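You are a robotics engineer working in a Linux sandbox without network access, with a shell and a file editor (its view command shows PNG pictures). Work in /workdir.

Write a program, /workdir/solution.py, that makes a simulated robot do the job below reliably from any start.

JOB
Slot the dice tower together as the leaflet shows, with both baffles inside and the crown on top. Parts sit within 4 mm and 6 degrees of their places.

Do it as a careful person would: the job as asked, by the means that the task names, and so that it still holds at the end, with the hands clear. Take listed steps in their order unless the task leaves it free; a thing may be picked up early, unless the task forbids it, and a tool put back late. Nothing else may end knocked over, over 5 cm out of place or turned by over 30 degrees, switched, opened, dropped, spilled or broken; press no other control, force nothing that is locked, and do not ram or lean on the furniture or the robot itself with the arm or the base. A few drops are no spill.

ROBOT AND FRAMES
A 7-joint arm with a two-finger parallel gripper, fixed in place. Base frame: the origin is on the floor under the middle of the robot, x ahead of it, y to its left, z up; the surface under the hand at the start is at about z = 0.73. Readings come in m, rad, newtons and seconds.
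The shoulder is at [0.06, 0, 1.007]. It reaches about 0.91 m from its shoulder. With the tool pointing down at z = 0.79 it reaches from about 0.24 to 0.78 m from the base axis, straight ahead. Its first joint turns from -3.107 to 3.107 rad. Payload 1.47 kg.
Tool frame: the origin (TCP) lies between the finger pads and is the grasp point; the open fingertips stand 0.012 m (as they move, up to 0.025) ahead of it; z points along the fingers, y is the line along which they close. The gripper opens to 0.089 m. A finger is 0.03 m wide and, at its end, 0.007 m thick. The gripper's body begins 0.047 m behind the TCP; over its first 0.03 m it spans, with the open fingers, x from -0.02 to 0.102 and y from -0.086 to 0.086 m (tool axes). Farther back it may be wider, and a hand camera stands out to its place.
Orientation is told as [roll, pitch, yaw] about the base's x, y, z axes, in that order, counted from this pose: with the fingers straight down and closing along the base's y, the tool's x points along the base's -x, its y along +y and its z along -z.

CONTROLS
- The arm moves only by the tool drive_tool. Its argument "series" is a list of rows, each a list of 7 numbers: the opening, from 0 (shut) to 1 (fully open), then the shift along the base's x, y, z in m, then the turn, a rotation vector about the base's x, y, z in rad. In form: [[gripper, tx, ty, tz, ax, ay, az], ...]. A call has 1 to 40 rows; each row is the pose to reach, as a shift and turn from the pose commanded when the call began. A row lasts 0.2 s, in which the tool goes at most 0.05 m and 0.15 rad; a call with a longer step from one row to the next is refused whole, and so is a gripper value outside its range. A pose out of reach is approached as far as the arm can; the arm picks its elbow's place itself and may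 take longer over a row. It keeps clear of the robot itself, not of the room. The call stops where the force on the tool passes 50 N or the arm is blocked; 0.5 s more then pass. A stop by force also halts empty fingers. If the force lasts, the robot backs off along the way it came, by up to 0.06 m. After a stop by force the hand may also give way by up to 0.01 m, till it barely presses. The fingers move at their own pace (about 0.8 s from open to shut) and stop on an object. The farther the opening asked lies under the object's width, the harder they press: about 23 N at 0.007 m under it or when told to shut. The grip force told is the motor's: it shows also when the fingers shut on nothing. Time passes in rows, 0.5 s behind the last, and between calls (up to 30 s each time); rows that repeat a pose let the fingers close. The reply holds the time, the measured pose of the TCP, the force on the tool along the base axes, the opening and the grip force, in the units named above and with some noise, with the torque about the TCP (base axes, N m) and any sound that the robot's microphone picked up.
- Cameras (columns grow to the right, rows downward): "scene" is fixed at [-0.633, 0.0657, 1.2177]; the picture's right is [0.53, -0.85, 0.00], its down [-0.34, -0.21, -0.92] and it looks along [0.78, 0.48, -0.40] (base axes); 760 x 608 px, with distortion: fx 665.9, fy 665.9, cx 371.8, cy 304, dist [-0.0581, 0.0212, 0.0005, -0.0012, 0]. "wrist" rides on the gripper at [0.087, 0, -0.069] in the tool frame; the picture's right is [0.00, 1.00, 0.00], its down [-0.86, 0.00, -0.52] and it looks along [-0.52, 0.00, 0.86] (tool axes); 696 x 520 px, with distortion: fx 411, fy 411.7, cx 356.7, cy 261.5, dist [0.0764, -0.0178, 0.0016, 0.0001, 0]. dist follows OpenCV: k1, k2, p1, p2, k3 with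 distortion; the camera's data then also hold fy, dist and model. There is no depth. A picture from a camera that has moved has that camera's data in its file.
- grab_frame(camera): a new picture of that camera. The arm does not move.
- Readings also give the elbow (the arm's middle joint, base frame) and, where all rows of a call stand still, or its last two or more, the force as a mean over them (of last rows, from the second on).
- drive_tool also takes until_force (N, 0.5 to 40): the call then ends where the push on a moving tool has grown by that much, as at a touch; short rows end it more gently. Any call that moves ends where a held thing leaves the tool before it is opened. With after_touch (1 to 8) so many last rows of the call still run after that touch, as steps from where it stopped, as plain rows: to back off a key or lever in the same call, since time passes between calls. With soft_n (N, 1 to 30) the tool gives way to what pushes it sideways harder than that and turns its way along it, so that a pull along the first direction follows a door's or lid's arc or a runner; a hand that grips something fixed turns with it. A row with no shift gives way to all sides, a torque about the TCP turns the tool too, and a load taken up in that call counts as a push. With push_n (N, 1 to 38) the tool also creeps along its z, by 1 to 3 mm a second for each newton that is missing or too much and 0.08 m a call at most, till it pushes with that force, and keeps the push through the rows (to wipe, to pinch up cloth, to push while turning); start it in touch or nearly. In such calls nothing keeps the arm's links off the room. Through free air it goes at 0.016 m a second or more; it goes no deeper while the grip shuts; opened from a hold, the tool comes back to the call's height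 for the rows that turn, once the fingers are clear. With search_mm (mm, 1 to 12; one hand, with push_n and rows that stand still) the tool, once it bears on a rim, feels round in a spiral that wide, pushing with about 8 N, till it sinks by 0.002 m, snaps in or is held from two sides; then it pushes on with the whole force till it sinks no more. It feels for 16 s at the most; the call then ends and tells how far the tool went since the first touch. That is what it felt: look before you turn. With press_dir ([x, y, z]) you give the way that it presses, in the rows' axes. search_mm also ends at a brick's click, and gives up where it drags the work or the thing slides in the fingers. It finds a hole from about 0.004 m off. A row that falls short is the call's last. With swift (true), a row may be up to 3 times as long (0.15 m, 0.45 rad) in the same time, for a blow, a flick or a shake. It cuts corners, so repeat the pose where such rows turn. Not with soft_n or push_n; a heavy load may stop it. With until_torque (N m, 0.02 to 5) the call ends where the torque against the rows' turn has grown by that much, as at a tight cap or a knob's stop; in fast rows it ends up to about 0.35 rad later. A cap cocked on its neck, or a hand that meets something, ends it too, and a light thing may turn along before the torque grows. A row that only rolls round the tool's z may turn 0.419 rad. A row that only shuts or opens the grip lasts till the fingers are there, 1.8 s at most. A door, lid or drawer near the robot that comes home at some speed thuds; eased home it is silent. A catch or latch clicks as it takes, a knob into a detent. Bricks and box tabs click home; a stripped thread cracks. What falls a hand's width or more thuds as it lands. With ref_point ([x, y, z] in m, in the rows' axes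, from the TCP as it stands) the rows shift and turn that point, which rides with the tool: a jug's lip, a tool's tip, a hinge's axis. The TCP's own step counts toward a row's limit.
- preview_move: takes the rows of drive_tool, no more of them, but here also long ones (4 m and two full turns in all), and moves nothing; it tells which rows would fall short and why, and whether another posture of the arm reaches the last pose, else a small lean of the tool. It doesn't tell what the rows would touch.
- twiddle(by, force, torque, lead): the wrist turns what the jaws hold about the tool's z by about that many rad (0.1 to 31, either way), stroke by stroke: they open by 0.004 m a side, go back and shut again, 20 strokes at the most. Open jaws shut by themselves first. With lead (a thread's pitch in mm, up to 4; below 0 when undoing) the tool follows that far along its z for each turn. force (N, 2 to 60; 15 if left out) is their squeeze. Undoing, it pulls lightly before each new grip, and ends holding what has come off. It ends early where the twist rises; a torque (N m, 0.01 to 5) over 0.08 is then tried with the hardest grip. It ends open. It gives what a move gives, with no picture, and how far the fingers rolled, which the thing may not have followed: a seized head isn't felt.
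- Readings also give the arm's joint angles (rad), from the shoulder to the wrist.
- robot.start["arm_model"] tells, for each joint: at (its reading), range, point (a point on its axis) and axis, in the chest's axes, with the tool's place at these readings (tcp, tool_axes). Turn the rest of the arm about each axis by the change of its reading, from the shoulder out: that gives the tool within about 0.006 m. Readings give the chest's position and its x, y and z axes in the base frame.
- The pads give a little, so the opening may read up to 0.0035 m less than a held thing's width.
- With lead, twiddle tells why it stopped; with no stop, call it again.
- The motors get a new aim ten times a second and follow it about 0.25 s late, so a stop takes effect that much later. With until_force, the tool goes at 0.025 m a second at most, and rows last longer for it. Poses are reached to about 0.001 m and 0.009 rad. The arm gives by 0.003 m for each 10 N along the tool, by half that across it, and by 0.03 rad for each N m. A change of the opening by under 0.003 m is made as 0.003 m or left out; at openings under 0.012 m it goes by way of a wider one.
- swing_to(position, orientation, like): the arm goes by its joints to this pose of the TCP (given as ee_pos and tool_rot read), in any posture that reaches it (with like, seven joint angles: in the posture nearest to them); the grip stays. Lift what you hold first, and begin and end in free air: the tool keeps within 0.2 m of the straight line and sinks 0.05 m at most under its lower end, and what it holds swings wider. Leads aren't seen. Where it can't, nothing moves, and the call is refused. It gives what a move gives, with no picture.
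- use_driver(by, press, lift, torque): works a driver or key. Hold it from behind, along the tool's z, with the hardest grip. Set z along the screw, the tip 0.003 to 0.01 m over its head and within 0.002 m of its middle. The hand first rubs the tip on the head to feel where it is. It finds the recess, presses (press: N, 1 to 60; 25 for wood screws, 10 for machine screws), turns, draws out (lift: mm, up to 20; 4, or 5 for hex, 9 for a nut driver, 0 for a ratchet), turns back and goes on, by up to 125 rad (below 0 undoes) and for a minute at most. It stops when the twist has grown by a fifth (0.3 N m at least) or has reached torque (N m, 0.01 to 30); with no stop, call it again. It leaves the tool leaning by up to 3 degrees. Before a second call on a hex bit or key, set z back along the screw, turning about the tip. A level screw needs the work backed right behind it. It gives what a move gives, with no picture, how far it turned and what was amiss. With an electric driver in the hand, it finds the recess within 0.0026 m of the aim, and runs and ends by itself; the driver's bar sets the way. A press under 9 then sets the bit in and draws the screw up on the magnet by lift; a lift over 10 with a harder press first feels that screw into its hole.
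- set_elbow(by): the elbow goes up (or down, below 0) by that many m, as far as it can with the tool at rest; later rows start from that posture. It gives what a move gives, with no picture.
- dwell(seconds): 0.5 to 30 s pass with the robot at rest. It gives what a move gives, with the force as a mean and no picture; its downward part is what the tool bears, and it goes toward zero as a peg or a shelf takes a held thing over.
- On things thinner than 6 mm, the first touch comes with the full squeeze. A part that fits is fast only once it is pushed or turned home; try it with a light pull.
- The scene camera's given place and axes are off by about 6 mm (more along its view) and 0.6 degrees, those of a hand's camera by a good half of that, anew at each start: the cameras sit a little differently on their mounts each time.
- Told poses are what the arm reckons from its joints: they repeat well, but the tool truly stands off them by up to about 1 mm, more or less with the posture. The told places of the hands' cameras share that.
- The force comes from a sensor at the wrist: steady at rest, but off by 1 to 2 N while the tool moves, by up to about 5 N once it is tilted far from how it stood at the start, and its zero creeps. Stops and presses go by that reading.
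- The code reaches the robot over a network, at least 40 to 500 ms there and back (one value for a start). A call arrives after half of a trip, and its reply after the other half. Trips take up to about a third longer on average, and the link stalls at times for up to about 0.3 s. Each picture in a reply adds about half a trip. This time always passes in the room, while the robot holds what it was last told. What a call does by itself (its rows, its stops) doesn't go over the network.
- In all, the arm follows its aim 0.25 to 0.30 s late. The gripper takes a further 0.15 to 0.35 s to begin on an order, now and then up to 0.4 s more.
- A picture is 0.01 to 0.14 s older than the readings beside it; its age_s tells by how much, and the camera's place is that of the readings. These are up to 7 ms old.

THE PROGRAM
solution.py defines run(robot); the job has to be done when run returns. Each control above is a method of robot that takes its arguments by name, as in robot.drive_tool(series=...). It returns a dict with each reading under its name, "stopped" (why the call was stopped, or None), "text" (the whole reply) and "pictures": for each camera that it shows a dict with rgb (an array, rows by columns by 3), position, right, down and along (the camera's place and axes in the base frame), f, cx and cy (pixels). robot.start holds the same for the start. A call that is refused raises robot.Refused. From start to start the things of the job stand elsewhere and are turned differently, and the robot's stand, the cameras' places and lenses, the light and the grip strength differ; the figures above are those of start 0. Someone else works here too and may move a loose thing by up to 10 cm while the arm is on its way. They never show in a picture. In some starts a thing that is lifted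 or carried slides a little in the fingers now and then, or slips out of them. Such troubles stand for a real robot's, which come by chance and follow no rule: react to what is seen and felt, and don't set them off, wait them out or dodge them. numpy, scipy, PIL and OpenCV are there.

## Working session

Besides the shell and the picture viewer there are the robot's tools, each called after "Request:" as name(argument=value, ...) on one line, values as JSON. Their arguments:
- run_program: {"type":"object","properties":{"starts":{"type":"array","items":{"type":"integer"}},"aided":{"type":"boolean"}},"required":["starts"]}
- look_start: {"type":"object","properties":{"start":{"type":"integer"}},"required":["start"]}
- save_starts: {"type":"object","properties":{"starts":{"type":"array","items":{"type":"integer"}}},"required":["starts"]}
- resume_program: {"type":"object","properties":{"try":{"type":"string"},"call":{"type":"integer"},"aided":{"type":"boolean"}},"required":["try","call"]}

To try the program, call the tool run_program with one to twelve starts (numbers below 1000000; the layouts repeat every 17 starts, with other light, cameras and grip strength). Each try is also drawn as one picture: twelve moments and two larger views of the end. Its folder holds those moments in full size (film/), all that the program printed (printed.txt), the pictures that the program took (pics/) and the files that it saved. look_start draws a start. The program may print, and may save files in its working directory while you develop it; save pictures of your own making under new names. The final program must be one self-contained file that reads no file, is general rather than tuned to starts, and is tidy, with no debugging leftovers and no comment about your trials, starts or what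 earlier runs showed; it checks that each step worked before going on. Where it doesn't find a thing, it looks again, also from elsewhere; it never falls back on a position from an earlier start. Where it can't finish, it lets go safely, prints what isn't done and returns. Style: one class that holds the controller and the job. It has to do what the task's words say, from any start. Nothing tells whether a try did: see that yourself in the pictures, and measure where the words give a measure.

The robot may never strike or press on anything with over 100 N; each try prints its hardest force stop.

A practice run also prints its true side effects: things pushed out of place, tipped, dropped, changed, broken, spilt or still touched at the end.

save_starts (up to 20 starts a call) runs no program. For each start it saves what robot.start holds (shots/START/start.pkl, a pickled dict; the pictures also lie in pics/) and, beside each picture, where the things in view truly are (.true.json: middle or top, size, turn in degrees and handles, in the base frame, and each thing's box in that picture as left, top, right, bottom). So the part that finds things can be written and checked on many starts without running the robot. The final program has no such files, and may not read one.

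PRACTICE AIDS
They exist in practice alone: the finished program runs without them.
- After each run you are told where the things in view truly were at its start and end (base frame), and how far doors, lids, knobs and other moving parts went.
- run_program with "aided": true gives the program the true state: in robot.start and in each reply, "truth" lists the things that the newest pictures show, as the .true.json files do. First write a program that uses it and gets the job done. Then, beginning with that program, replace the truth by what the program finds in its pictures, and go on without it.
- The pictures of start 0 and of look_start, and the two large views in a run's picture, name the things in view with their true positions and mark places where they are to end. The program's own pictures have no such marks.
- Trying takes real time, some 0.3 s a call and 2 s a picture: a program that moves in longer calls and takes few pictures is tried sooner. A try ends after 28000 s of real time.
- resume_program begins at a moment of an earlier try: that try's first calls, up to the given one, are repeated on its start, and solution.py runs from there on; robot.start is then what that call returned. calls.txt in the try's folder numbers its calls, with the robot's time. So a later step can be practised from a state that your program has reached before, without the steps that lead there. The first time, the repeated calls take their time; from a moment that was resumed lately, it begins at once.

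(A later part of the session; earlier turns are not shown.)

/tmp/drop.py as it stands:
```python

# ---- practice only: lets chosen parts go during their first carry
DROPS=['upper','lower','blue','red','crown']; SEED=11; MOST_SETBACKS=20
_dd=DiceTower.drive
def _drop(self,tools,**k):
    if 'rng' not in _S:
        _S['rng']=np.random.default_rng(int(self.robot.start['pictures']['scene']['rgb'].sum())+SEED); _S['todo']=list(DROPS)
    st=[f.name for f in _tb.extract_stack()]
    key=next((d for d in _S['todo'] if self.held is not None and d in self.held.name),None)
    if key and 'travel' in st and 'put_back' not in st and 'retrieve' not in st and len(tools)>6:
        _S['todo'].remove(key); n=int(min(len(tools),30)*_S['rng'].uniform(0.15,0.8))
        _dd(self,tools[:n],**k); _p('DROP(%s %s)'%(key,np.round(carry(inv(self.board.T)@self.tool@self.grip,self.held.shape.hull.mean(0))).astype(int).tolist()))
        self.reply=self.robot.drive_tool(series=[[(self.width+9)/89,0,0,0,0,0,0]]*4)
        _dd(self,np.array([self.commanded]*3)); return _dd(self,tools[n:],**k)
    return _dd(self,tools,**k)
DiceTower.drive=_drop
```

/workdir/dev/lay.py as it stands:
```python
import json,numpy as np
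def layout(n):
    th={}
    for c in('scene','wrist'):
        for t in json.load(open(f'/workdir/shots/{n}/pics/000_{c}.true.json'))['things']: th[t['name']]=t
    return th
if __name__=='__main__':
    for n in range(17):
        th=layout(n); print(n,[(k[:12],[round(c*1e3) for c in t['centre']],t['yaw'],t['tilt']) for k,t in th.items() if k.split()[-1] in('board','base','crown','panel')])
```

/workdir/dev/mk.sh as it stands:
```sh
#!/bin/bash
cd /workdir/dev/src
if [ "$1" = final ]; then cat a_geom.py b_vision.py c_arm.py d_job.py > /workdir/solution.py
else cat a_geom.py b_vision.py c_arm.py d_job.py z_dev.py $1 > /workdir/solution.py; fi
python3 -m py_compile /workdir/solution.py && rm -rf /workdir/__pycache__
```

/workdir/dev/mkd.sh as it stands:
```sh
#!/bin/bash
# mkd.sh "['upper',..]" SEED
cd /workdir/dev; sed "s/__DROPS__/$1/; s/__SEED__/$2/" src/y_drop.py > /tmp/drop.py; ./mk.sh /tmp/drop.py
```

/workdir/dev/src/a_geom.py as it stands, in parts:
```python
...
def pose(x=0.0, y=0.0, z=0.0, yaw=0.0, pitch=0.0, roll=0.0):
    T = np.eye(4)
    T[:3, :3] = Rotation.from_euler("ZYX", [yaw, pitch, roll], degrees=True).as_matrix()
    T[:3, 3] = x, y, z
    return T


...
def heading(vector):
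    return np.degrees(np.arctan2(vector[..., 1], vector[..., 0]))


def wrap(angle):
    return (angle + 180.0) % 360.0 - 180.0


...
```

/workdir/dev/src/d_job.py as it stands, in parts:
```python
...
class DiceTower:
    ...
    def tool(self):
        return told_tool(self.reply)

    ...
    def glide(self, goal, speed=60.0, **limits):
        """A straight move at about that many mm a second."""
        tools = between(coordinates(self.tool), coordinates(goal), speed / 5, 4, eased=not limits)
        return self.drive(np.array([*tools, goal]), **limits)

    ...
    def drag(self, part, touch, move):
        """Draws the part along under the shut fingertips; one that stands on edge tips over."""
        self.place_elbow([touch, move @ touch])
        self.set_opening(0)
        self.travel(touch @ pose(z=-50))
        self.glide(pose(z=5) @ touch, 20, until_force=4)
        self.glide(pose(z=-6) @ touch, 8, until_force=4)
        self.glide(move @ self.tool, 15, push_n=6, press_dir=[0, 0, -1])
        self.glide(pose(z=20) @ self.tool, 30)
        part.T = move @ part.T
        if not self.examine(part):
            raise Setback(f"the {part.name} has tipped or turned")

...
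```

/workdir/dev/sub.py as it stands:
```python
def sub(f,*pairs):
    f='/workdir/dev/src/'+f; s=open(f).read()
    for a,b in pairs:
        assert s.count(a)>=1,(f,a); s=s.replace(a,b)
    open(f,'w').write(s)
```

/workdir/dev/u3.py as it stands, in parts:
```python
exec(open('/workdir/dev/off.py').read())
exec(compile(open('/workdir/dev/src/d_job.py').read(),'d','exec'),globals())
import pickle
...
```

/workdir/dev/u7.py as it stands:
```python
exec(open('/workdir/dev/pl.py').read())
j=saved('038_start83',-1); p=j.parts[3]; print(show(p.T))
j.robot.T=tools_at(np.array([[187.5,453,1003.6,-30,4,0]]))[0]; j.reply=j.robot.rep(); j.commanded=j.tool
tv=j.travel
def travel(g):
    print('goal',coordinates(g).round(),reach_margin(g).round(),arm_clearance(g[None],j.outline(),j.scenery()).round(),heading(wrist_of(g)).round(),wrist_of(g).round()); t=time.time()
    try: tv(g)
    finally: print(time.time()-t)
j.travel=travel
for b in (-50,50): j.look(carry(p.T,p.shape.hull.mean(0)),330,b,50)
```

```bash
cd /workdir/dev; cat pl.py; cat src/z_dev.py; cat src/y_drop.py; timeout 200 python3 u7.py 2>&1 | head -20
```

```text
# offline planning on hand-made or saved states
import sys; sys.argv,ARGS=sys.argv[:1],sys.argv[1:]
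exec(open('/workdir/dev/mock.py').read().split("def go(")[0])
import glob
def show(T): return np.round(np.r_[T[:3,3],Rotation.from_matrix(T[:3,:3]).as_euler('ZYX',degrees=True)]).astype(int).tolist()
def make(board,base,placed,crown=None):
    j=DiceTower(Bot(0)); j.board.T=pose(*board); j.base.T=j.tower=pose(*base)
    j.crown.T=pose(*crown) if crown else j.board.T@pose(0,-130)
    for i,p in enumerate(j.parts):
        p.placed=i<placed
        if p.placed: p.T=j.base.T@p.seat
        elif p is not j.crown: p.T=j.board.T@p.home
    return j
def saved(run,k):
    s=pickle.load(open(glob.glob(f'/workdir/runs/{run}*')[0]+'/states.pkl','rb'))[k]; j=DiceTower(Bot(0)); j.tower=s['tower']
    for t in (j.board,j.base,*j.parts):
        t.T,t.placed,seat=s['things'][t.name]
        if seat is not None: t.seat=seat
    return j



# ================= development trailer =================
import warnings; warnings.simplefilter('ignore')
import time as _time, pickle as _pickle, traceback as _tb, re as _re
_S = dict(n=0, pics=0, fits=[], t0=_time.process_time(), log=None, truth=None)
def _p(*a):
    if _S['log'] is None: _S['log']=open('log.txt','w')
    print(*a,file=_S['log'],flush=True)
def _show(T): return np.round(np.r_[T[:3,3],Rotation.from_matrix(T[:3,:3]).as_euler('ZYX',degrees=True)],1).tolist()
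def _swivel(r):
    T=told_tool(r); w=T[:3,3]-246.8*T[:3,2]-SHOULDER; e=np.array(r['elbow'])*1e3-SHOULDER
    return -cross2(w[:2]/norm(w[:2]),e[:2])
class _Bot:
    def __init__(s, r): s.r=r; s.start=r.start; s.Refused=r.Refused
    def __getattr__(s, k):
        f=getattr(s.r,k)
        def g(**kw):
            _S['n']+=1
            try: r=f(**kw)
            except s.Refused as e:
                _p('  REFUSED',k,str(e)[:300]); raise
            if k=='grab_frame':
                _S['pics']+=1
                for p in r['pictures'].values(): p['n']=_S['pics']
                if r.get('truth'):
                    t=r['truth']; t=t['things'] if isinstance(t,dict) else t
                    now={(x['name'][:11],*[round(c*1e3) for c in x['centre']],x.get('yaw'),x.get('tilt')) for x in t if 'centre' in x}
                    new=now-(_S['truth'] or set()); _S['truth']=now|(_S['truth'] or set())
                    if new: _p('   truth',sorted(new,key=str))
            elif k=='preview_move': _p(f"  #{_S['n']} preview {r['text'][-300:]}")
            else:
                extra=' '.join(l for l in r['text'].split('\n') if (':' not in l[:16] or 'reach' in l or 'sound' in l) and not l.startswith('joints allow'))
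                _p(f"  #{_S['n']} t{r['clock']:.0f} {k if k!='drive_tool' else len(kw['series'])} {kw.get('until_force','')} {np.round(np.array(r['ee_pos'])*1e3,1).tolist()} F{r['ft_force']} w{r['width']*1e3:.1f} J{np.round(r['joint angles'],1).tolist()} sw{_swivel(r):.0f}".replace(', ',' '), r['stopped'] or '', extra[:150])
            return r
        return g
_make_view=make_view
def make_view(p):
    v=_make_view(p); v.n=p.get('n',0); return v
_fit=fit
def fit(parts,frame,views,spread,others=(),**kw):
    r=_fit(parts,frame,views,spread,others,**kw)
    st=[f.name for f in _tb.extract_stack()[:-1] if f.name not in('refit','g','<listcomp>','<genexpr>')]
    names=[_S['names'].get(id(f),'?') for f,_ in parts]
    if st[-1] not in ('best_guess','measure_load'): _p(f"    fit{len(_S['fits'])} {st[-1]} {'+'.join(n[:8] for n in names)} v{[v.n for v in views]} share {r.share:.2f} n {r.count} step {np.round(step_of(inv(frame)@r.motion@frame),2).tolist()}".replace(', ',' '))
    _S['fits'].append(dict(parts=[(_S['names'].get(id(f)),T) for f,T in parts],others=[(_S['names'].get(id(f)),T) for f,T in others],frame=frame,spread=spread,motion=r.motion,kw=kw,
        share=r.share,fn=st[-1],views=[dict(n=v.n,T=v.T,told=v.told,tool=v.tool,riders=v.riders) for v in views]))
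    return r
_hand_eye=hand_eye
def hand_eye(*a):
    r=_hand_eye(*a); _p('    hand_eye',np.round(step_of(r),2).tolist()); return r
def _wrap(name,after=None):
    f=getattr(DiceTower,name,None)
    if f is None: return
    def g(self,*a,**k):
        _p(f"> {name}",*[x.name for x in a if hasattr(x,'kind')],f"cpu {_time.process_time()-_S['t0']:.0f}")
        r=f(self,*a,**k)
        if after: after(self,r,a)
        return r
    setattr(DiceTower,name,g)
def _state(s,r=None,a=None):
    for t in (s.board,s.base,*s.parts):
        if t.T is not None and (t.placed or t.kind in('board','base','crown')): _p('     ',t.name,np.round(step_of(inv(s.base.T@t.seat)@t.T),1).tolist() if t.placed else _show(t.T))
for _n in ('survey','inspect_tower'): _wrap(_n,_state)
_tk=DiceTower.take
def _t(s,thing,plan):
    _p('     plan cost %.0f grasp'%plan.cost,_show(plan.grasp),'tool',np.round(coordinates(thing.T@plan.grasp)).tolist(),'->',np.round(coordinates(plan.route[-1]@plan.grasp)).tolist(),'out',plan.out[:3,3].round().tolist()); return _tk(s,thing,plan)
DiceTower.take=_t
_bg=DiceTower.best_guess
def _b(s,thing,guesses,views,*a,**kw):
    k=len(_S['fits']); r=_bg(s,thing,guesses,views,*a,**kw)
    _p(f'     guess {thing.name} fit{k}..',' '.join('%.0f'%(100*f['share']) for f in _S['fits'][k+1::2]),'->',_show(thing.T) if r else None); return r
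DiceTower.best_guess=_b
for _n in ('site_base','take','set_part','let_go','align','insert','set_down','straighten','regroup','search','retrieve','examine','put_back','drag','push_home'): _wrap(_n)
_ml=DiceTower.measure_load
def _m(self,view):
    g=self.grip; k=len(_S['fits']); _ml(self,view); e=step_of(inv(g)@self.grip)
    _p(f"     load fit{k}..",' '.join('%.0f'%(100*f['share']) for f in _S['fits'][k:]),'change',np.round(e,1).tolist(),'centre',np.round(carry(view.tool@self.grip,self.held.shape.hull.mean(0))).tolist())
DiceTower.measure_load=_m
_drive=DiceTower.drive
def _d(self,tools,**k):
    r=_drive(self,tools,**k); e=step_of(inv(tools[-1])@self.tool)
    if k or not r or norm(e[:3])>1.2: _p('     arrived' if r else '     NOT ARRIVED',np.round(e,2).tolist())
    return r
DiceTower.drive=_d
_si=Setback.__init__
def _s2(self,*a):
    _p('!! SETBACK',*a); _si(self,*a); j=_S.get('job')
    if j:
        _S.setdefault('states',[]).append(dict(why=a,tower=j.tower,things={t.name:(t.T,t.placed,getattr(t,'seat',None)) for t in (j.board,j.base,*j.parts)}))
        _pickle.dump(_S['states'],open('states.pkl','wb'))
Setback.__init__=_s2
def run(robot):
    job=_S['job']=DiceTower(_Bot(robot))
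    _S['names']={id(t.shape):t.name for t in (job.board,job.base,*job.parts)}; _S['names'][id(job.leaflet)]='leaflet'
    try: getattr(job,'main',job.run)()
    except Exception:
        _p(_tb.format_exc()); print(_tb.format_exc()[-100:])
        job.robot.grab_frame(camera='wrist'); job.robot.grab_frame(camera='scene')
    finally:
        _pickle.dump(dict(pics=_S['pics'],fits=_S['fits'],mount=job.mount,err=job.mount_error),open('fits.pkl','wb'))
        print('cpu %.0f calls %d pics %d'%(_time.process_time()-_S['t0'],_S['n'],_S['pics']))

# ---- practice only: lets chosen parts go during their first carry
DROPS=__DROPS__; SEED=__SEED__; MOST_SETBACKS=20
_dd=DiceTower.drive
def _drop(self,tools,**k):
    if 'rng' not in _S:
        _S['rng']=np.random.default_rng(int(self.robot.start['pictures']['scene']['rgb'].sum())+SEED); _S['todo']=list(DROPS)
    st=[f.name for f in _tb.extract_stack()]
    key=next((d for d in _S['todo'] if self.held is not None and d in self.held.name),None)
    if key and 'travel' in st and 'put_back' not in st and 'retrieve' not in st and len(tools)>6:
        _S['todo'].remove(key); n=int(min(len(tools),30)*_S['rng'].uniform(0.15,0.8))
        _dd(self,tools[:n],**k); _p('DROP(%s %s)'%(key,np.round(carry(inv(self.board.T)@self.tool@self.grip,self.held.shape.hull.mean(0))).astype(int).tolist()))
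        self.reply=self.robot.drive_tool(series=[[(self.width+9)/89,0,0,0,0,0,0]]*4)
        _dd(self,np.array([self.commanded]*3)); return _dd(self,tools[n:],**k)
    return _dd(self,tools,**k)
DiceTower.drive=_drop
[-162, 357, 780, 89, 0, 1]
goal [-248.  155. 1016. -201.   48.    9.] 62.0 [40.] -174.0 [-275.  -29.  171.]
68.217031955719
Traceback (most recent call last):
  File "/workdir/dev/u7.py", line 10, in <module>
    for b in (-50,50): j.look(carry(p.T,p.shape.hull.mean(0)),330,b,50)
                       ~~~~~~^^^^^^^^^^^^^^^^^^^^^^^^^^^^^^^^^^^^^^^^^^
  File "d_job", line 187, in look
  File "/workdir/dev/u7.py", line 7, in travel
    try: tv(g)
         ~~^^^
  File "d_job", line 123, in travel
Setback: the arm found no way to a pose
```

```bash
cd /workdir/dev; cat src/a_geom.py
```

```text
"""Slots the dice tower together: walls, baffles, end panels and crown, in the leaflet's order.

Lengths are in mm and angles in degrees; poses are 4 x 4 matrices in the robot's base frame.
Things are found by fitting their known shapes to the hand camera's pictures.
"""
import contextlib
import functools
import itertools
from types import SimpleNamespace

import cv2
import numpy as np
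from numpy.linalg import inv, norm
from scipy.optimize import least_squares
from scipy.sparse.csgraph import dijkstra
from scipy.spatial.transform import Rotation

TABLE, FELT = 730.0, 739.0
SHOULDER = np.array([60.0, 0.0, 1007.0])
POST, POST_HEIGHT = (-105.0, 175.0), 900.0
BEHIND_POST = 103.0  # The wrist's heading from which the elbow has to be swung out.
FOREARM_RADIUS = 68.0
DOWN = np.diag([-1.0, 1.0, -1.0])
UP = np.array([0.0, 0.0, 1.0])
FAR = 2000.0
MOST_SETBACKS = 14
SLOPE = 35.0
DRAG_LEANS = ((0, 0), (20, 0), (-20, 0), (40, 0), (-40, 0), (0, 20), (0, -20), (0, 40), (0, -40))
TOWER_X, WALL_Y, GROOVE_Z, WALL_HEIGHT = -55.0, 39.0, 12.0, 210.0
SLOT_ENDS = {-1: (-9.3, 134.1), 1: (9.3, 85.6)}
# Chroma as it differs from that of the racks, and the range of brightness as a share of theirs.
BIRCH, WALNUT, YELLOW = (0.07, 0.125, 0.36, 1.25), (0.10, 0.07, 0.03, 0.6), (0.09, 0.38, 0.15, 1.3)
BLUE, RED = (-0.19, -0.28, 0.1, 1.2), (0.39, 0.03, 0.1, 1.1)


# ---------------------------------------------------------------- geometry

def pose(x=0.0, y=0.0, z=0.0, yaw=0.0, pitch=0.0, roll=0.0):
    T = np.eye(4)
    T[:3, :3] = Rotation.from_euler("ZYX", [yaw, pitch, roll], degrees=True).as_matrix()
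    T[:3, 3] = x, y, z
    return T


def nudge(step):
    """The pose of a shift and a rotation vector."""
    T = pose(*step[:3])
    T[:3, :3] = Rotation.from_rotvec(step[3:], degrees=True).as_matrix()
    return T


def step_of(T):
    return np.r_[T[:3, 3], Rotation.from_matrix(T[:3, :3]).as_rotvec(degrees=True)]


def apart(A, B):
    """Distance and angle between two poses."""
    step = step_of(inv(A) @ B)
    return norm(step[:3]), norm(step[3:])


def carry(T, points):
    return points @ T[:3, :3].T + T[:3, 3]


def unit(vectors):
    return vectors / norm(vectors, axis=-1, keepdims=True)


def heading(vector):
    return np.degrees(np.arctan2(vector[..., 1], vector[..., 0]))


def wrap(angle):
    return (angle + 180.0) % 360.0 - 180.0


def cross2(a, b):
    return a[..., 0] * b[..., 1] - a[..., 1] * b[..., 0]


def prism(plane, outline, low, high):
    """An outline in the plane 'xy', 'xz' or 'yz', drawn out along the third axis."""
    axes = {"xy": [0, 1, 2], "xz": [0, 2, 1], "yz": [1, 2, 0]}[plane]
    return SimpleNamespace(axes=axes, outline=np.array(outline, float), low=low, high=high)


def block(x0, x1, y0, y1, z0, z1):
    return prism("xy", [(x0, y0), (x1, y0), (x1, y1), (x0, y1)], z0, z1)


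def mirrored(half):
    return list(half) + [(-u, v) for u, v in reversed(half)]


def corners(solid):
    """The corners of a prism's two faces."""
    faces = [np.c_[solid.outline, np.full(len(solid.outline), w)] for w in (solid.low, solid.high)]
    return np.array(faces)[..., np.argsort(solid.axes)]


def entry(solid, starts, ends):
    """At which share of their length the segments enter the prism; infinite for those that miss it."""
    a, d = starts[:, solid.axes], (ends - starts)[:, solid.axes] + [1e-7, 2e-7, 3e-7]
    faces = (np.array([[solid.low], [solid.high]]) - a[:, 2]) / d[:, 2]
    enter, leave = faces.min(0).clip(0, None), faces.max(0).clip(None, 1)
    hits = enter < leave
    sides = np.roll(solid.outline, -1, 0) - solid.outline
    gap, d = solid.outline - a[hits, None, :2], d[hits, None, :2]
    skew = cross2(d, sides)
    along, on_side = cross2(gap, sides) / skew, cross2(gap, d) / skew
    ahead = (on_side >= 0) & (on_side < 1) & (along > enter[hits, None])
    by_side = np.where(ahead & (along < leave[hits, None]), along, np.inf).min(1)
    shares = np.full(len(hits), np.inf)
    shares[hits] = np.where(ahead.sum(1) % 2 == 1, enter[hits], by_side)
    return shares


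def inside(solids, points):
    return np.any([entry(solid, points, points) < 1 for solid in solids], axis=0)


def bounds(solid):
    points = corners(solid).reshape(-1, 3)
    return np.array([points.min(0), points.max(0)])


def skin(boxes, spacing=10.0):
    """Points all over the faces of the boxes."""
    points = []
    for low, high in boxes:
        axes = [np.linspace(a, b, int((b - a) / spacing) + 2) for a, b in zip(low, high)]
        grid = np.stack(np.meshgrid(*axes), -1).reshape(-1, 3)
        points.append(grid[((grid == low) | (grid == high)).any(1)])
    return np.vstack(points)


def filling(form, count):
    """Points strewn through the shape."""
    points = np.random.default_rng(0).uniform(*form.hull, (12 * count, 3))
    return points[inside(form.solids, points)][:count]


def shape(*solids):
    """A union of prisms, with points and directions along its real edges."""
    points, tangents = [], []
    for solid in solids:
        faces = corners(solid)
        starts = np.vstack([faces[0], faces[1], faces[0]])
        ends = np.vstack([*np.roll(faces, -1, 1), faces[1]])
        for a, b in zip(starts, ends):
            length = norm(b - a)
            if length > 4.5:
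                count = int(np.clip(length / 3, 6, 30))
                points.append(a + np.outer((np.arange(count) + 1) / (count + 1), b - a))
                tangents.append(np.tile((b - a) / length, (count, 1)))
    points, tangents = np.vstack(points), np.vstack(tangents)
    across = np.cross(tangents, [0.31, 0.57, 0.76])
    across *= 0.3 / norm(across, axis=1, keepdims=True)
    filled = sum(inside(solids, points + np.cos(a) * across + np.sin(a) * np.cross(tangents, across))
                 for a in np.arange(16) * np.pi / 8)
    real = (filled != 8) & (filled != 16)
    boxes = np.array([bounds(solid) for solid in solids])
    return SimpleNamespace(solids=solids, points=points[real], tangents=tangents[real], boxes=boxes,
                           hull=np.array([boxes[:, 0].min(0), boxes[:, 1].max(0)]))


# ---------------------------------------------------------------- the things of the job
# A plate's frame lies in the middle of its top edge, with y across its thickness and z up.

def wall_shape():
    def flank(side):
        x, z = abs(SLOT_ENDS[side][0]), SLOT_ENDS[side][1]
        slot = [(35.7, 19.3), (32.0, 18.2), (2.0, -2.9), (-2.0, 2.9), (29.0, 24.6), (35.7, 32.0)]
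        top = [(45, 208.5), (43.5, 210), (40.5, 210), (38.5, 207), (38.5, 174), (31.5, 174),
               (31.5, 207), (29.5, 210)]
        outline = [(45, 0)] + [(x + u, z + v) for u, v in slot] + top
        return [(side * u, v - WALL_HEIGHT) for u, v in outline]
    return shape(prism("xz", flank(1) + flank(-1)[::-1], -3, 3))


def panel_shape(height):
    return shape(block(-35.6, 35.6, -3, 3, -12, 0), block(-49, 49, -3, 3, -36, -12),
                 block(-35.6, 35.6, -3, 3, -height, -36))


def baffle_shape():
    half = [(49, 0), (49, -24), (35.6, -24), (35.6, -39), (32.6, -42)]
    return shape(prism("xz", mirrored(half), -3, 3))


def base_shape():
    grooved = [(56, 0), (56, 31), (44, 31), (42.3, 29), (42.3, 12), (35.7, 12), (35.7, 29), (34, 31)]
    return shape(block(-112, -101, -56, 56, 0, 31), prism("yz", mirrored(grooved), -101, -9),
                 block(-9, 2, -56, 56, 0, 31), prism("xz", [(-84, 31), (-84, 67), (-15, 31)], -32.5, 32.5),
                 block(2, 104, -48, 48, 0, 13), block(2, 104, -56, -48, 0, 35), block(2, 104, 48, 56, 0, 35),
                 block(104, 112, -56, 56, 0, 35))


def crown_shape():
    def side(end, corner):
        return mirrored([(end, 0), (end, 32), (corner, 32), (corner, 22), (9.7, 22), (9.7, 32)])
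    return shape(prism("xz", side(52, 26.4), 43, 49), prism("xz", side(52, 26.4), -49, -43),
                 prism("yz", side(43, 29.3), 46, 52), prism("yz", side(43, 29.3), -52, -46))


def board_shape():
    return shape(block(-300, 300, -180, 180, -9, 0), block(-275, -155, -155, 95, 0, 16),
                 block(155, 275, -155, 95, 0, 16))


def fingertip(opening):
    """How far the fingertips stand ahead of the tool's origin."""
    return 26 - 13 * (opening / 89) ** 2


def finger_solids(opening):
    pad, tip = opening / 2, fingertip(opening)
    links = ((16, pad, pad + 7, tip - 39, tip), (16, pad + 7, pad + 15, tip - 39, tip - 11),
             (16, pad + 2, pad + 21, -50, tip - 39), (8, pad + 21, pad + 31, -50, tip - 48),
             (8, pad + 31, 55 + pad * 0.7, -62, tip - 58))
    return [block(-x, x, *sorted((side * y0, side * y1)), z0, z1)
            for side in (-1, 1) for x, y0, y1, z0, z1 in links]


def hand_solids(opening):
    """The gripper with its camera, and the wrist behind it, in the tool's frame."""
    return finger_solids(opening) + [
        block(-29, 29, -54, 54, -85, -45), block(-35, 35, -53, 53, -150, -85),
        block(-58, -36, -18, 18, -122, -78), block(76, 112, -14, 14, -102, -63),
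        block(36, 90, -6, 6, -135, -98), block(-42, 42, -42, 42, -290, -150)]


@functools.cache
def hand_points(opening):
    """Points all over the hand; those on the fingers' ends lie closer than a plate is thick."""
    return np.vstack([skin([bounds(solid)], 5 if solid.high > 0 else 11) for solid in hand_solids(opening)])
```

```bash
cd /workdir/dev; cat src/b_vision.py; cat mock.py; cat sub.py; cat br.py
```

```text
# ---------------------------------------------------------------- vision

def make_view(picture):
    """A picture with its lens and its camera's pose as the robot tells it."""
    told = pose(*np.multiply(picture["position"], 1e3))
    left, _, right = np.linalg.svd(np.array([picture[axis] for axis in ("right", "down", "along")]).T)
    told[:3, :3] = left @ right
    rgb = np.ascontiguousarray(picture["rgb"][..., :3], np.uint8)
    lens = np.array([[picture["f"], 0, picture["cx"]], [0, picture.get("fy", picture["f"]), picture["cy"]],
                     [0, 0, 1]])
    return SimpleNamespace(rgb=rgb, tones=cv2.GaussianBlur(16 * np.sqrt(rgb, dtype=np.float32), None, 0.6),
                           lens=lens, dist=np.array(picture.get("dist", np.zeros(5)), float),
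                           told=told, T=told, tool=None, riders=[])


def project(view, points):
    """The points' pixels, far off the picture for those that the camera doesn't face."""
    local = carry(inv(view.T), points)
    depth = np.maximum(local[..., 2], 1e-3)
    x, y = local[..., 0] / depth, local[..., 1] / depth
    k1, k2, p1, p2, k3 = view.dist
    r2 = np.minimum(x * x + y * y, 2.0)
    gain = 1 + r2 * (k1 + r2 * (k2 + r2 * k3))
    bent = np.stack([x * gain + 2 * p1 * x * y + p2 * (r2 + 2 * x * x),
                     y * gain + 2 * p2 * x * y + p1 * (r2 + 2 * y * y)], -1)
    return np.where(r2[..., None] < 2.0, bent * np.diag(view.lens)[:2] + view.lens[:2, 2], -1e4)


def sights(view, pixels):
    """Unit rays through the pixels, in the camera's frame."""
    flat = cv2.undistortPoints(np.asarray(pixels, float).reshape(-1, 1, 2), view.lens, view.dist)
    rays = np.c_[flat.reshape(-1, 2), np.ones(len(flat))]
    return rays / norm(rays, axis=1, keepdims=True)


def visible(view, points, others=(), border=5):
    """Which points show in the picture, behind neither the hand nor any of the (shape, pose) pairs."""
    pixels = project(view, points)
    seen = (pixels > border).all(1) & (pixels < np.array(view.rgb.shape[1::-1]) - border).all(1)
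    eye = view.T[:3, 3]
    points = points + 0.4 * (eye - points) / norm(eye - points, axis=1, keepdims=True)
    for form, T in [*others, *view.riders]:
        to_local = inv(T)
        starts, end = carry(to_local, points[seen]), carry(to_local, eye)
        seen[seen] = ~np.any([entry(solid, starts, end) < 1 for solid in form.solids], axis=0)
    return seen


def sample(image, pixels):
    pixels = pixels.astype(np.float32)
    return cv2.remap(image, pixels[..., 0], pixels[..., 1], cv2.INTER_LINEAR,
                     borderMode=cv2.BORDER_REPLICATE)


def chroma(rgb):
    """Red over green, and green over blue, whatever the brightness."""
    red, green, blue = np.moveaxis(rgb.astype(np.float32), -1, 0)
    return (red - green) / (red + green + 8), (green - blue) / (green + blue + 8)


def edge_profiles(view, points, tangents, frame, span):
    """Edge strength across each model edge, in half pixels, and how steps of the frame shift the edge."""
    pixels = project(view, points)
    along = project(view, points + 0.1 * tangents) - pixels
    along /= norm(along, axis=1, keepdims=True) + 1e-12
    across = along[:, ::-1] * [-1, 1]
    line = pixels[:, None] + np.arange(-span - 0.5, span + 0.6, 0.5)[:, None] * across[:, None]
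    tones = sum(sample(view.tones, line + shift * along[:, None]) for shift in (-2, -1, 0, 1, 2)) / 5
    strength = norm(tones[:, 2:] - tones[:, :-2], axis=2)
    moved = [project(view, carry(frame @ nudge(0.01 * step) @ inv(frame), points)) for step in np.eye(6)]
    return strength, np.stack([((m - pixels) * across).sum(1) * 100 for m in moved], 1)


def nearest_edges(strength, expected, span):
    """Where each profile has its best peak near the expected offset, and whether it has one."""
    offsets = np.arange(1, strength.shape[1] - 1) / 2 - span
    before, middle, after = strength[:, :-2], strength[:, 1:-1], strength[:, 2:]
    peaks = (middle >= before) & (middle > after) & (middle > 2.0)
    merit = peaks * np.sqrt(middle) * np.exp(-0.5 * ((offsets - expected[:, None]) / 1.2) ** 2)
    best = np.arange(len(merit)), merit.argmax(1)
    bend = np.minimum(before[best] - 2 * middle[best] + after[best], -1e-6)
    return offsets[best[1]] + 0.25 * (before[best] - after[best]) / bend, middle[best] * (merit[best] > 0.05)


def search_step(strength, slopes, spread, span):
    """The step, within about twice the spread, that lays most model edges on picture edges."""
    random = np.random.default_rng(0)
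    keep = random.permutation(len(slopes))[:500]
    merit, slopes = strength[keep] / (strength[keep] + 8), slopes[keep]
    merit[:, [0, -1]] = merit.mean()
    best = np.zeros((1, 6))
    for scale in (1.0, 0.4, 0.15, 0.06):
        steps = np.vstack([best, best[random.integers(len(best), size=2500)]
                           + random.normal(size=(2500, 6)) * spread * scale])
        columns = np.rint(2 * (steps @ slopes.T + span)).astype(int).clip(0, merit.shape[1] - 1)
        scores = merit[np.arange(len(merit)), columns].mean(1)
        scores -= 0.002 * ((steps / (spread + 1e-9)) ** 2).sum(1)
        best = steps[np.argsort(-scores)[:12]]
    return best[0]


def fit(parts, frame, views, spread, others=(), rounds=3):
    """Moves the (shape, pose) parts as one until their edges lie on those of the pictures.

    The spread tells how far they may be off, along and about the frame's axes. Returns the motion,
    the share of visible edge points that found an edge, and the number of visible points.
    """
    spread = np.array(spread, float)
    motion, total, share, count = np.eye(4), np.zeros(6), 0.0, 0
    for round_ in range(rounds):
        placed = [(form, motion @ T) for form, T in parts]
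        points = np.vstack([carry(T, form.points) for form, T in placed])
        tangents = np.vstack([form.tangents @ T[:3, :3].T for form, T in placed])
        span = 40 if round_ == 0 else 6
        data = []
        for view in views:
            rays = points - view.T[:3, 3]
            seen = visible(view, points, [*placed, *others])
            seen &= norm(np.cross(rays, tangents), axis=1) > 0.1 * norm(rays, axis=1)
            if seen.any():
                data.append(edge_profiles(view, points[seen], tangents[seen], motion @ frame, span))
        count = sum(len(slopes) for _, slopes in data)
        if count < 12:
            return SimpleNamespace(motion=np.eye(4), share=0.0, count=count)
        strength, slopes = (np.vstack(column) for column in zip(*data))
        step = search_step(strength, slopes, spread, span) if round_ == 0 else np.zeros(6)
        stiffness = np.diag(2.0 / (spread + 1e-4) ** 2)
        for _ in range(6):
            found, height = nearest_edges(strength, slopes @ step, span)
            weight = height / (height + 6) / (1 + ((found - slopes @ step) / 0.6) ** 2) ** 2
            step = np.linalg.solve(slopes.T * weight @ slopes + stiffness,
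                                   slopes.T * weight @ found - stiffness @ total)
        share = np.mean((np.abs(found - slopes @ step) < 0.8) & (height > 3))
        total += step
        motion = motion @ frame @ nudge(step) @ inv(frame)
    return SimpleNamespace(motion=motion, share=share, count=count)


def hand_eye(views):
    """The camera's true pose in its told frame, from features that several views share."""
    sift, features, pairs = cv2.SIFT_create(2500, contrastThreshold=0.01), [], []
    for view in views:
        keys, marks = sift.detectAndCompute(cv2.cvtColor(view.rgb, cv2.COLOR_RGB2GRAY), None)
        features.append((sights(view, np.array([key.pt for key in keys]) - 0.25), marks))
    for i, j in itertools.combinations(range(len(views)), 2):
        matches = cv2.BFMatcher().knnMatch(features[i][1], features[j][1], k=2)
        good = [(a.queryIdx, a.trainIdx) for a, b in matches if a.distance < 0.75 * b.distance]
        if len(good) >= 8 and apart(views[i].told, views[j].told)[0] > 30:
            first, second = np.array(good).T
            pairs.append([views[i].told, views[j].told, features[i][0][first], features[j][0][second]])

    def meeting(step, told_a, told_b, rays_a, rays_b):
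        A, B = told_a @ nudge(step), told_b @ nudge(step)
        a, b, baseline = rays_a @ A[:3, :3].T, rays_b @ B[:3, :3].T, B[:3, 3] - A[:3, 3]
        normal = np.cross(a, b)
        size = norm(normal, axis=1)
        far_a, far_b = ((np.cross(baseline, ray) * normal).sum(1) / size ** 2 for ray in (b, a))
        miss = normal @ baseline / size / (np.abs(far_a) + np.abs(far_b)) * 2 * views[0].lens[0, 0]
        return miss, A[2, 3] + far_a * a[:, 2]

    def misses(step):
        return np.concatenate([meeting(step, *pair)[0] for pair in pairs] + [step / [9, 9, 9, 1, 1, 1]])

    step = np.zeros(6)
    for limit in (25, 6, 2.5):
        for pair in pairs:
            miss, height = meeting(step, *pair)
            keep = (np.abs(miss) < limit) & (np.abs(height - TABLE - 100) < 140)
            pair[2:] = pair[2][keep], pair[3][keep]
        step = least_squares(misses, step, loss="soft_l1", f_scale=0.5).x
    return nudge(step)


def top_view(views, centre, reach, cell, paint, others=()):
    """The mean of paint(rgb) over the views, on a level grid about the centre; 0 where none sees."""
    axis = np.arange(-reach, reach + 1, cell)
    grid = np.stack([*np.meshgrid(axis, axis), np.zeros((len(axis),) * 2)], -1) + centre
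    total, count = 0.0, 1e-3
    for view in views:
        seen = visible(view, grid.reshape(-1, 3), others).reshape(grid.shape[:2])
        colours = sample(cv2.GaussianBlur(view.rgb, None, 1.5), project(view, grid))
        total, count = total + paint(colours) * seen, count + seen
    return (total / count).astype(np.float32), grid


def distinct(scored, count):
    """The best of the (score, pose) pairs that differ from one another."""
    chosen = []
    for score, T in sorted(scored, key=lambda pair: -pair[0]):
        if all(np.hypot(*apart(T, other)) > 15 for _, other in chosen):
            chosen.append((score, T))
    return chosen[:count]


def best_places(image, grid, pattern, size, yaws, count):
    """Level poses at which pattern(x, y) best matches the top view, the best first."""
    cell = grid[0, 1, 0] - grid[0, 0, 0]
    x, y = np.meshgrid(*[np.arange(-(size // cell), size // cell + 1) * cell] * 2)
    places = []
    for yaw in yaws:
        c, s = np.cos(np.radians(yaw)), np.sin(np.radians(yaw))
        stamp = pattern(c * x + s * y, c * y - s * x).astype(np.float32)
        scores = cv2.filter2D(image, -1, stamp / np.abs(stamp).sum(), borderType=cv2.BORDER_CONSTANT)
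        at = np.unravel_index(scores.argmax(), scores.shape)
        places.append((float(scores[at]), pose(*grid[at], yaw)))
    return distinct(places, count)


def greenness(rgb):
    red, yellow = chroma(rgb)
    return np.clip((yellow - red - 0.07) / 0.04, -1, 1) * (np.abs(red + yellow) < 0.3) * (rgb.max(-1) > 20)


def rectangle(x, y, half_x, half_y):
    return (np.abs(x) < half_x) & (np.abs(y) < half_y)


def contrast(plus, minus):
    return plus / plus.sum() - minus / minus.sum()


def board_pattern(x, y):
    felt = rectangle(x, y, 300, 180) & ~rectangle(np.abs(x) - 215, y + 30, 60, 125)
    return contrast(felt, rectangle(x, y, 330, 210) & ~felt)


def base_pattern(x, y):
    wood = rectangle(x, y, 112, 56) & ~rectangle(x - 53, y, 51, 48)
    return contrast(wood, rectangle(x, y, 128, 72) & ~wood)


def crown_pattern(x, y):
    wood = rectangle(x, y, 53, 50) & ~rectangle(x, y, 45, 42)
    return contrast(wood, rectangle(x, y, 68, 65) & ~rectangle(x, y, 58, 55) | rectangle(x, y, 36, 33))


def likeness(rgb, colour, rack):
    """From -1 to 1: how well the pixels match a colour, which is given as it differs from the racks'."""
    red, yellow, dimmest, brightest = colour
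    off = np.subtract(chroma(rgb), np.add(chroma(rack), [red, yellow]).reshape(2, 1, 1))
    light = rgb.sum(-1) / rack.sum()
    match = 3 - 2 * np.hypot(*off) / (0.035 + 0.3 * np.hypot(red, yellow))
    return np.min([match, 12 * (light - dimmest), 12 * (brightest - light)], axis=0).clip(-1, 1)


def depths(view, things):
    """For each pixel, the distance to the nearest of the (shape, pose) pairs, up to FAR."""
    pixels = np.stack(np.meshgrid(*(np.arange(1, size, 3) for size in view.rgb.shape[1::-1])), -1)
    ends = carry(view.T, FAR * sights(view, pixels))
    starts, shares = np.tile(view.T[:3, 3], (len(ends), 1)), np.ones(len(ends))
    for form, T in things:
        for solid in form.solids:
            shares = np.minimum(shares, entry(solid, carry(inv(T), starts), carry(inv(T), ends)))
    coarse = FAR * shares.reshape(pixels.shape[:2]).astype(np.float32)
    return cv2.resize(coarse, view.rgb.shape[1::-1], interpolation=cv2.INTER_NEAREST)


def likely_poses(form, views, masks, things, board, count):
    """Poses on and about the board, at any tilt, in which the shape fills out what the masks show.

    A mask is positive where a view shows the thing, negative where it doesn't, and 0 where it can't tell.
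    It tells nothing of what lies behind the hand or the (shape, pose) pairs.
    """
    low, cell, size = np.array([-440.0, -320.0, -12.0]), 4.0, np.array([220, 160, 68])
    cells = np.moveaxis(np.indices(size), 0, -1).reshape(size[0], -1, 3) * cell + low
    total, weight, places = 0.0, 1.0, carry(board, cells)
    for view, mask in zip(views, masks):
        pixels = project(view, places)
        shown = norm(places - view.T[:3, 3], axis=-1) < sample(depths(view, [*things, *view.riders]), pixels) + 3
        value = sample(np.pad(mask.astype(np.float32), 1), pixels + 1) * shown
        total, weight = total + value, weight + np.abs(value)
    volume = np.pad((total / weight).reshape(size), 1, constant_values=-1)
    middle = form.hull.mean(0)
    body = filling(form, 120) - middle
    rim = (filling(form, 600) - middle) * np.where(np.ptp(form.hull, axis=0) > 10, 1.25, 1)
    points = np.vstack([body, rim[~inside(form.solids, rim + middle)][:80]])

    def remoteness(centres):
        return norm((np.abs(centres[..., :2]) - [280, 160]).clip(0), axis=-1) / 400

    def merit(centres, turns):
        at = (points @ turns.as_matrix().transpose(0, 2, 1) + centres[:, None] - low) / cell + 1
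        values = volume[tuple(np.moveaxis(np.rint(at).clip(0, size + 1).astype(int), -1, 0))]
        return values[:, :len(body)].mean(1) - 0.5 * values[:, len(body):].mean(1) - remoteness(centres)

    random = np.random.default_rng(0)
    odds = (total / weight - remoteness(cells)).clip(0.01).ravel() ** 5
    centres = cells.reshape(-1, 3)[random.choice(len(odds), 3000, p=odds / odds.sum())]
    angles = random.uniform(0, 360, centres.shape)
    turns = Rotation.from_euler("ZYX", angles - angles % [1, 90, 90], degrees=True)
    flips = Rotation.from_rotvec([[0, 0, 0], [180, 0, 0], [0, 180, 0], [0, 0, 180], [0, 0, 90]], degrees=True)
    merits = merit(centres, turns)
    for keep, rounds, scale in ((1500, 15, 14), (500, 30, 7), (150, 60, 3), (80, 80, 1.2)):
        best = np.argsort(-merits)[:keep]
        centres, turns, merits = centres[best], turns[best], merits[best]
        for _ in range(rounds):
            steps = random.normal(0, scale, (keep, 6)) * (random.random((keep, 6)) < 0.6)
            moved = centres + steps[:, :3]
            turned = (turns * flips[random.choice(5, keep, p=[0.84, 0.04, 0.04, 0.04, 0.04])]
                      * Rotation.from_rotvec(steps[:, 3:], degrees=True))
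            new = merit(moved, turned)
            better = new > merits
            centres[better], turns[better], merits[better] = moved[better], turned[better], new[better]
    poses = [board @ nudge(np.r_[centre, turn.as_rotvec(degrees=True)]) @ pose(*-middle)
             for centre, turn in zip(centres, turns)]
    return [T for _, T in distinct(zip(merits, poses), count)]
import sys,pickle,time; sys.path.insert(0,'/workdir/dev')
for f in ('a_geom','b_vision','c_arm','d_job'): exec(compile(open(f'/workdir/dev/src/{f}.py').read(),f,'exec'),globals())
from lay import layout
class Bot:
    def __init__(s,n):
        s.start=pickle.load(open(f'/workdir/shots/{n}/start.pkl','rb')); s.T=told_tool(s.start); s.w=.089; s.rows=0; s.calls=0; s.minreach=99; s.pics=0; s.job=None
        s.M=inv(s.T)@make_view(s.start['pictures']['wrist']).told
    def rep(s): return {'ee_pos':s.T[:3,3]/1e3,'tool_rot':Rotation.from_matrix(s.T[:3,:3]@DOWN).as_euler('xyz'),'width':s.w,'stopped':None,'joint angles':getattr(s,'J',[0]*7),'ft_force':[0,0,0],'wrist_torque':[0,0,0],'text':''}
    def drive_tool(s,series,**k):
        S=np.array(series); assert len(S)<=40; s.rows+=len(S); s.calls+=1
        P=np.vstack([np.zeros(7),S]); assert norm(np.diff(P[:,1:4],axis=0),axis=1).max()<=.05
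        R=Rotation.from_rotvec(P[:,4:]); assert (R[1:]*R[:-1].inv()).magnitude().max()<=.15,(R[1:]*R[:-1].inv()).magnitude().max()
        T=s.T.copy(); T[:3,3]+=S[-1,1:4]*1e3; T[:3,:3]=R[-1].as_matrix()@T[:3,:3]; s.T=T; s.minreach=min(s.minreach,reach_margin(T))
        s.w=S[-1,0]*.089 if S[-1,0]>0 else (.065 if s.w>.06 else .006)
        return s.rep()
    def swing_to(s,**k): s.calls+=1; s.J=k['like']; return s.rep()
    def grab_frame(s,camera):
        if camera=='scene': return {'pictures':s.start['pictures']}
        s.pics+=1; C=s.T@s.M; p=dict(s.start['pictures']['wrist']); p.update(position=C[:3,3]/1e3,right=C[:3,0],down=C[:3,1],along=C[:3,2]); return {'pictures':{'wrist':p}}
def fit(parts,*a,**k): return SimpleNamespace(motion=np.eye(4),share=1,count=500)
def hand_eye(v): return np.eye(4)
def truth(n):
    th=layout(n); P=lambda t,z=739:pose(t['centre'][0]*1e3,t['centre'][1]*1e3,z,t['yaw'])
    B=P(th['green felt board']) if 'green felt board' in th else (P(th['red end panel'])@pose(-215,-10) if 'red end panel' in th else P(th['blue end panel'])@pose(215,-10))
    return B,(P(th['dice tower base']) if 'dice tower base' in th else B@pose(0,55)),(P(th['tower crown']) if 'tower crown' in th else B@pose(0,-110,0,20))
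def go(n,verbose=False,B=None):
    B,Tb,Tc=B or truth(n); bot=Bot(n); job=DiceTower(bot); global best_places
    job.rough_board=lambda:B[:3,3]; best_places=lambda *a:[(1,B)]
    def find(t,v):
        if t.kind in('base','crown'): t.T=Tb if t is job.base else Tc
        return True
    job.locate=job.locate_plate=find; cg=job.take; G=[]
    def choose(t,p):
        G.append(f'{np.degrees(np.arccos(-p.grasp[2,2])):.0f}/{p.grasp[2,3]:.0f}/{norm(p.out[:3,3]):.0f}'); cg(t,p)
    job.take=choose; t=time.time()
    try: job.assemble(); res='ok'
    except Setback as e:
        res=str(e)+' '+str([p.name for p in job.parts if p.placed][-1:])
        if verbose: raise
    f=lambda T:np.round([*(inv(B)@T)[:2,3],heading((inv(B)@T)[:3,0])]).astype(int).tolist()
    print(n,res,'base',f(Tb),'->',f(job.base.T),'crown',f(Tc),'ease %.0f'%job.building_ease(job.base.T) if res!='ok' else '','leans',*G,'rows',bot.rows,'calls',bot.calls,'pics',bot.pics,'reach %.0f cpu %.0f'%(bot.minreach,time.time()-t),flush=True)
if __name__=='__main__':
    for n in (map(int,sys.argv[1:]) if sys.argv[1:] else range(17)): go(n,len(sys.argv)==2)
def sub(f,*pairs):
    f='/workdir/dev/src/'+f; s=open(f).read()
    for a,b in pairs:
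        assert s.count(a)>=1,(f,a); s=s.replace(a,b)
    open(f,'w').write(s)
# brief of runs: br.py RUNPREFIX...
import sys,glob,re,json
for pre in sys.argv[1:]:
  for run in sorted(glob.glob(f'/workdir/runs/{pre}*')):
    try: L=open(run+'/log.txt').read().split('\n')
    except Exception: print(run,'no log'); continue
    out=[run.split('/')[-1]]; fn=''; state=[]
    for l in L:
        if l.startswith('>'):
            w=l.split(); fn=w[1]; name=''.join(x[:3] for x in w[2:-2][:2])
            if fn=='set_part': out.append('|'+name)
            elif fn in('set_down','straighten','survey','search','retrieve','put_back','drag'): out.append(fn.upper()+name)
            if fn=='inspect_tower': state=[]
        elif 'load fit' in l:
            e=json.loads(re.search(r'change (\[.*?\])',l).group(1)); sh=l.split('..')[1].split('change')[0].split()
            if max(map(abs,e[:3]))>2.5 or max(map(abs,e[3:]))>2: out.append('slide(%.0f,%.0f,%.0f°)'%(e[0],e[2],max(e[3:],key=abs)))
            if max(map(int,sh[:-1] or sh))<55: out.append('lowshare%d'%max(map(int,sh[:-1] or sh)))
        elif 'NOT ARRIVED' in l:
            e=json.loads(l[l.index('['):]); out.append('stop[%.0f]'%max(e[:3],key=abs))
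        elif 'SETBACK' in l: out.append('!!'+l[11:]+'!!')
        elif 'Error' in l or 'Failure' in l and 'raise' not in l: out.append('!!!'+l[:90])
        elif l.startswith('DROP'): out.append(l)
        elif 'REFUSED' in l: out.append(l[:80])
        elif re.match(r'    fit\d+ ',l):
            sh=float(re.search(r'share ([\d.]+)',l).group(1)); n=int(re.search(r' n (\d+)',l).group(1))
            if sh<0.5 and n>40: out.append('weak:'+' '.join(l.split()[:3])+'=%.2f'%sh)
        elif re.match(r'      (first|second|upper|lower|blue|red|crown)',l) and fn=='inspect_tower':
            e=json.loads(l[l.index('['):])
            if abs(e[2])<100:
                state.append(max(map(abs,e[:3])))
                if state[-1]>2.5: out.append('off:'+l.split()[0]+str(e[:3]).replace(' ',''))
    t=[l for l in L if l.startswith('  #')]
    print(' '.join(out),'END',len(state),'max %.1f'%max(state or [0]),t[-1].split()[1] if t else '')
```

```bash
cd /workdir/dev; python3 - <<'E'
from sub import sub
sub('a_geom.py',('''def heading(vector):
    return np.degrees(np.arctan2(vector[..., 1], vector[..., 0]))
''','''def heading(vector):
    """The level direction, from -90 to 270, so that it runs on without a jump on the robot's left."""
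    return wrap(np.degrees(np.arctan2(vector[..., 1], vector[..., 0])) - 90) + 90
'''))
sub('d_job.py',('''        self.glide(pose(z=20) @ self.tool, 30)
        part.T = move @ part.T
''','''        self.glide(pose(z=touch[2, 3] + 20 - self.tool[2, 3]) @ self.tool, 30)
        part.T = move @ part.T
'''))
E
grep -n "heading(" src/[a-d]*.py; timeout 200 python3 u7.py 2>&1 | head -20
```

```text
src/a_geom.py:70:def heading(vector):
src/c_arm.py:29:    round_post = 109 + 1.57 * np.sqrt(slack.clip(0)) - heading(bend)
src/c_arm.py:31:                   4 * (130 - heading(wrist)), 10 * round_post], axis=0)
src/c_arm.py:38:    camera = heading(Rotation.from_rotvec(-lean, degrees=True).apply(tool[:3, 0]))
src/c_arm.py:39:    outward = heading(wrist_of(tool))
src/d_job.py:144:        behind = max(heading(wrist_of(tool)) for tool in tools) > BEHIND_POST
src/d_job.py:172:        toward = heading(SHOULDER - point) + bearing
src/d_job.py:178:                place, swing = coordinates(tool), heading(wrist_of(tool))
src/d_job.py:185:                if self.held is None and heading(wrist_of(tool)) > BEHIND_POST:
src/d_job.py:206:        outward = heading(centre - SHOULDER) - 90
src/d_job.py:494:                eases.append(3 * (118 - heading(wrist_of(tools[-1]))))
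[-162, 357, 780, 89, 0, 1]
goal [ 100.  560. 1097.    0.    0.   -0.] 58.0 [40.] 86.0 [ 40. 560. 337.]
0.018466472625732422
goal [-63. 293. 956. -50.  -0.  12.] 44.0 [29.] 104.0 [-71. 293. 190.]
0.02957630157470703
goal [-47. 341. 957.  -8.   1.   9.] 113.0 [40.] 102.0 [-70. 335. 194.]
0.01564931869506836
```

```bash
cd /workdir/dev; export OMP_NUM_THREADS=1 OPENBLAS_NUM_THREADS=1; (timeout 560 python3 mock.py 0 2 4 6 8 10 12 14 16 > /tmp/m0.txt 2>&1 &) ; timeout 560 python3 mock.py 1 3 5 7 9 11 13 15 > /tmp/m1.txt 2>&1; sleep 5; cat /tmp/m0.txt /tmp/m1.txt
```

```text
0 ok base [-42, 54, 89] -> [15, 40, 166] crown [81, -183, 238]  leans 0/52/50 0/-24/30 0/-13/30 0/3/30 0/3/30 0/-24/30 0/-24/30 0/35/45 rows 2512 calls 188 pics 58 reach 11 cpu 35
2 ok base [0, 55, 0] -> [15, 25, 180] crown [65, -175, 24]  leans 0/52/50 24/-19/30 32/-7/30 0/3/30 0/3/30 8/-22/30 0/-24/30 0/35/45 rows 2393 calls 182 pics 58 reach 11 cpu 35
4 ok base [-34, 112, 180] -> [0, 70, 166] crown [84, -113, 102]  leans 0/52/50 0/-24/30 0/-13/30 0/3/30 0/3/30 0/-24/30 0/-24/30 0/35/45 rows 2290 calls 183 pics 58 reach 15 cpu 45
6 ok base [-19, 84, 166] -> [0, 55, 166] crown [74, -182, 134]  leans 0/52/50 0/-24/30 0/-13/30 0/3/30 0/3/30 0/-24/30 0/-24/30 0/35/45 rows 2312 calls 185 pics 58 reach 17 cpu 44
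8 ok base [25, 30, 107] -> [15, 25, 166] crown [5, -172, 19]  leans 0/52/50 0/-24/30 0/-13/30 0/3/30 0/3/30 0/-24/30 0/-24/30 0/35/45 rows 2396 calls 187 pics 58 reach 27 cpu 36
10 ok base [0, 55, 0] -> [15, -35, 14] crown [40, -186, 260]  leans 0/52/50 16/-15/30 0/-24/30 0/3/30 0/3/30 0/-24/30 0/-24/30 0/35/45 rows 2201 calls 176 pics 58 reach 18 cpu 56
12 ok base [0, 55, 0] -> [15, 55, 180] crown [-22, -135, 141]  leans 0/52/50 0/-24/30 16/-15/30 0/3/30 0/3/30 8/-22/30 8/-22/30 0/35/45 rows 2436 calls 185 pics 58 reach 9 cpu 66
14 ok base [-10, 81, 13] -> [0, 70, 180] crown [51, -83, 185]  leans 0/52/50 0/-24/30 0/-13/30 0/3/30 0/3/30 0/-24/30 0/-24/30 0/35/45 rows 2383 calls 187 pics 58 reach 30 cpu 57
1 ok base [0, 55, 0] -> [0, -5, 166] crown [-63, -170, 243]  leans 0/52/50 24/-19/30 24/-13/30 0/3/30 0/3/30 0/-24/30 0/-24/30 0/35/45 rows 2462 calls 184 pics 58 reach 14 cpu 46
3 ok base [0, 55, 0] -> [0, 55, 166] crown [-15, -140, 9]  leans 0/52/50 0/-24/30 0/-13/30 0/3/30 0/3/30 0/-24/30 0/-24/30 0/35/45 rows 2451 calls 188 pics 58 reach 43 cpu 49
5 ok base [0, 53, 0] -> [-15, 25, 180] crown [-38, -102, 86]  leans 0/52/50 16/-21/30 16/-15/30 0/3/30 0/3/30 8/-22/30 0/-24/30 0/35/45 rows 2441 calls 184 pics 58 reach 8 cpu 42
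7 ok base [0, 55, 0] -> [0, 40, 166] crown [45, -87, -42]  leans 0/35/45 0/52/50 8/-22/30 0/-13/30 0/3/30 0/3/30 0/-24/30 0/-24/30 0/35/45 rows 2555 calls 200 pics 61 reach 8 cpu 47
9 ok base [0, 55, 0] -> [0, 55, 166] crown [77, -120, 165]  leans 0/52/50 0/-24/30 0/-13/30 0/3/30 0/3/30 0/-24/30 0/-24/30 0/35/45 rows 2393 calls 187 pics 58 reach 36 cpu 48
11 ok base [0, 55, 0] -> [0, 55, 166] crown [-8, -160, 102]  leans 0/52/50 0/-24/30 0/-13/30 0/3/30 0/3/30 0/-24/30 0/-24/30 0/35/45 rows 2402 calls 188 pics 58 reach 41 cpu 54
13 ok base [0, 55, 0] -> [15, 25, 180] crown [3, -139, 26]  leans 0/52/50 24/-19/30 32/-7/30 0/3/30 0/3/30 8/-22/30 0/-24/30 0/35/45 rows 2446 calls 183 pics 58 reach 11 cpu 42
15 ok base [-7, 46, 193] -> [15, 55, 166] crown [60, -128, 50]  leans 0/52/50 0/-24/30 0/-13/30 0/3/30 0/3/30 0/-24/30 0/-24/30 0/35/45 rows 2431 calls 189 pics 58 reach 33 cpu 49
```

```bash
cd /workdir/dev; export OMP_NUM_THREADS=1; timeout 300 python3 mock.py 16; ./mkd.sh "['upper','lower','blue','red','crown']" 3; grep -n "SEED=" ../solution.py; grep -n "SEED=" /workdir/runs/038_start73*/*.py 2>/dev/null | head; ls /workdir/runs | tail -8; ls /workdir/runs/038_start73* | head -20
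```

```text
16 ok base [0, 55, 0] -> [15, 70, 166] crown [-46, -81, 264]  leans 0/52/50 0/-24/30 0/-13/30 0/3/30 0/3/30 0/-24/30 0/-24/30 0/35/45 rows 2484 calls 191 pics 58 reach 20 cpu 60
1681:DROPS=['upper','lower','blue','red','crown']; SEED=3; MOST_SETBACKS=20
1678:DROPS=['upper','lower','blue','red','crown']; SEED=11; MOST_SETBACKS=20
036_start96
037_start91
038_start73
038_start74
038_start76
038_start82
038_start83
038_start84
calls.txt
film
film.png
fits.pkl
log.txt
pics
printed.txt
solution.py
states.pkl
```

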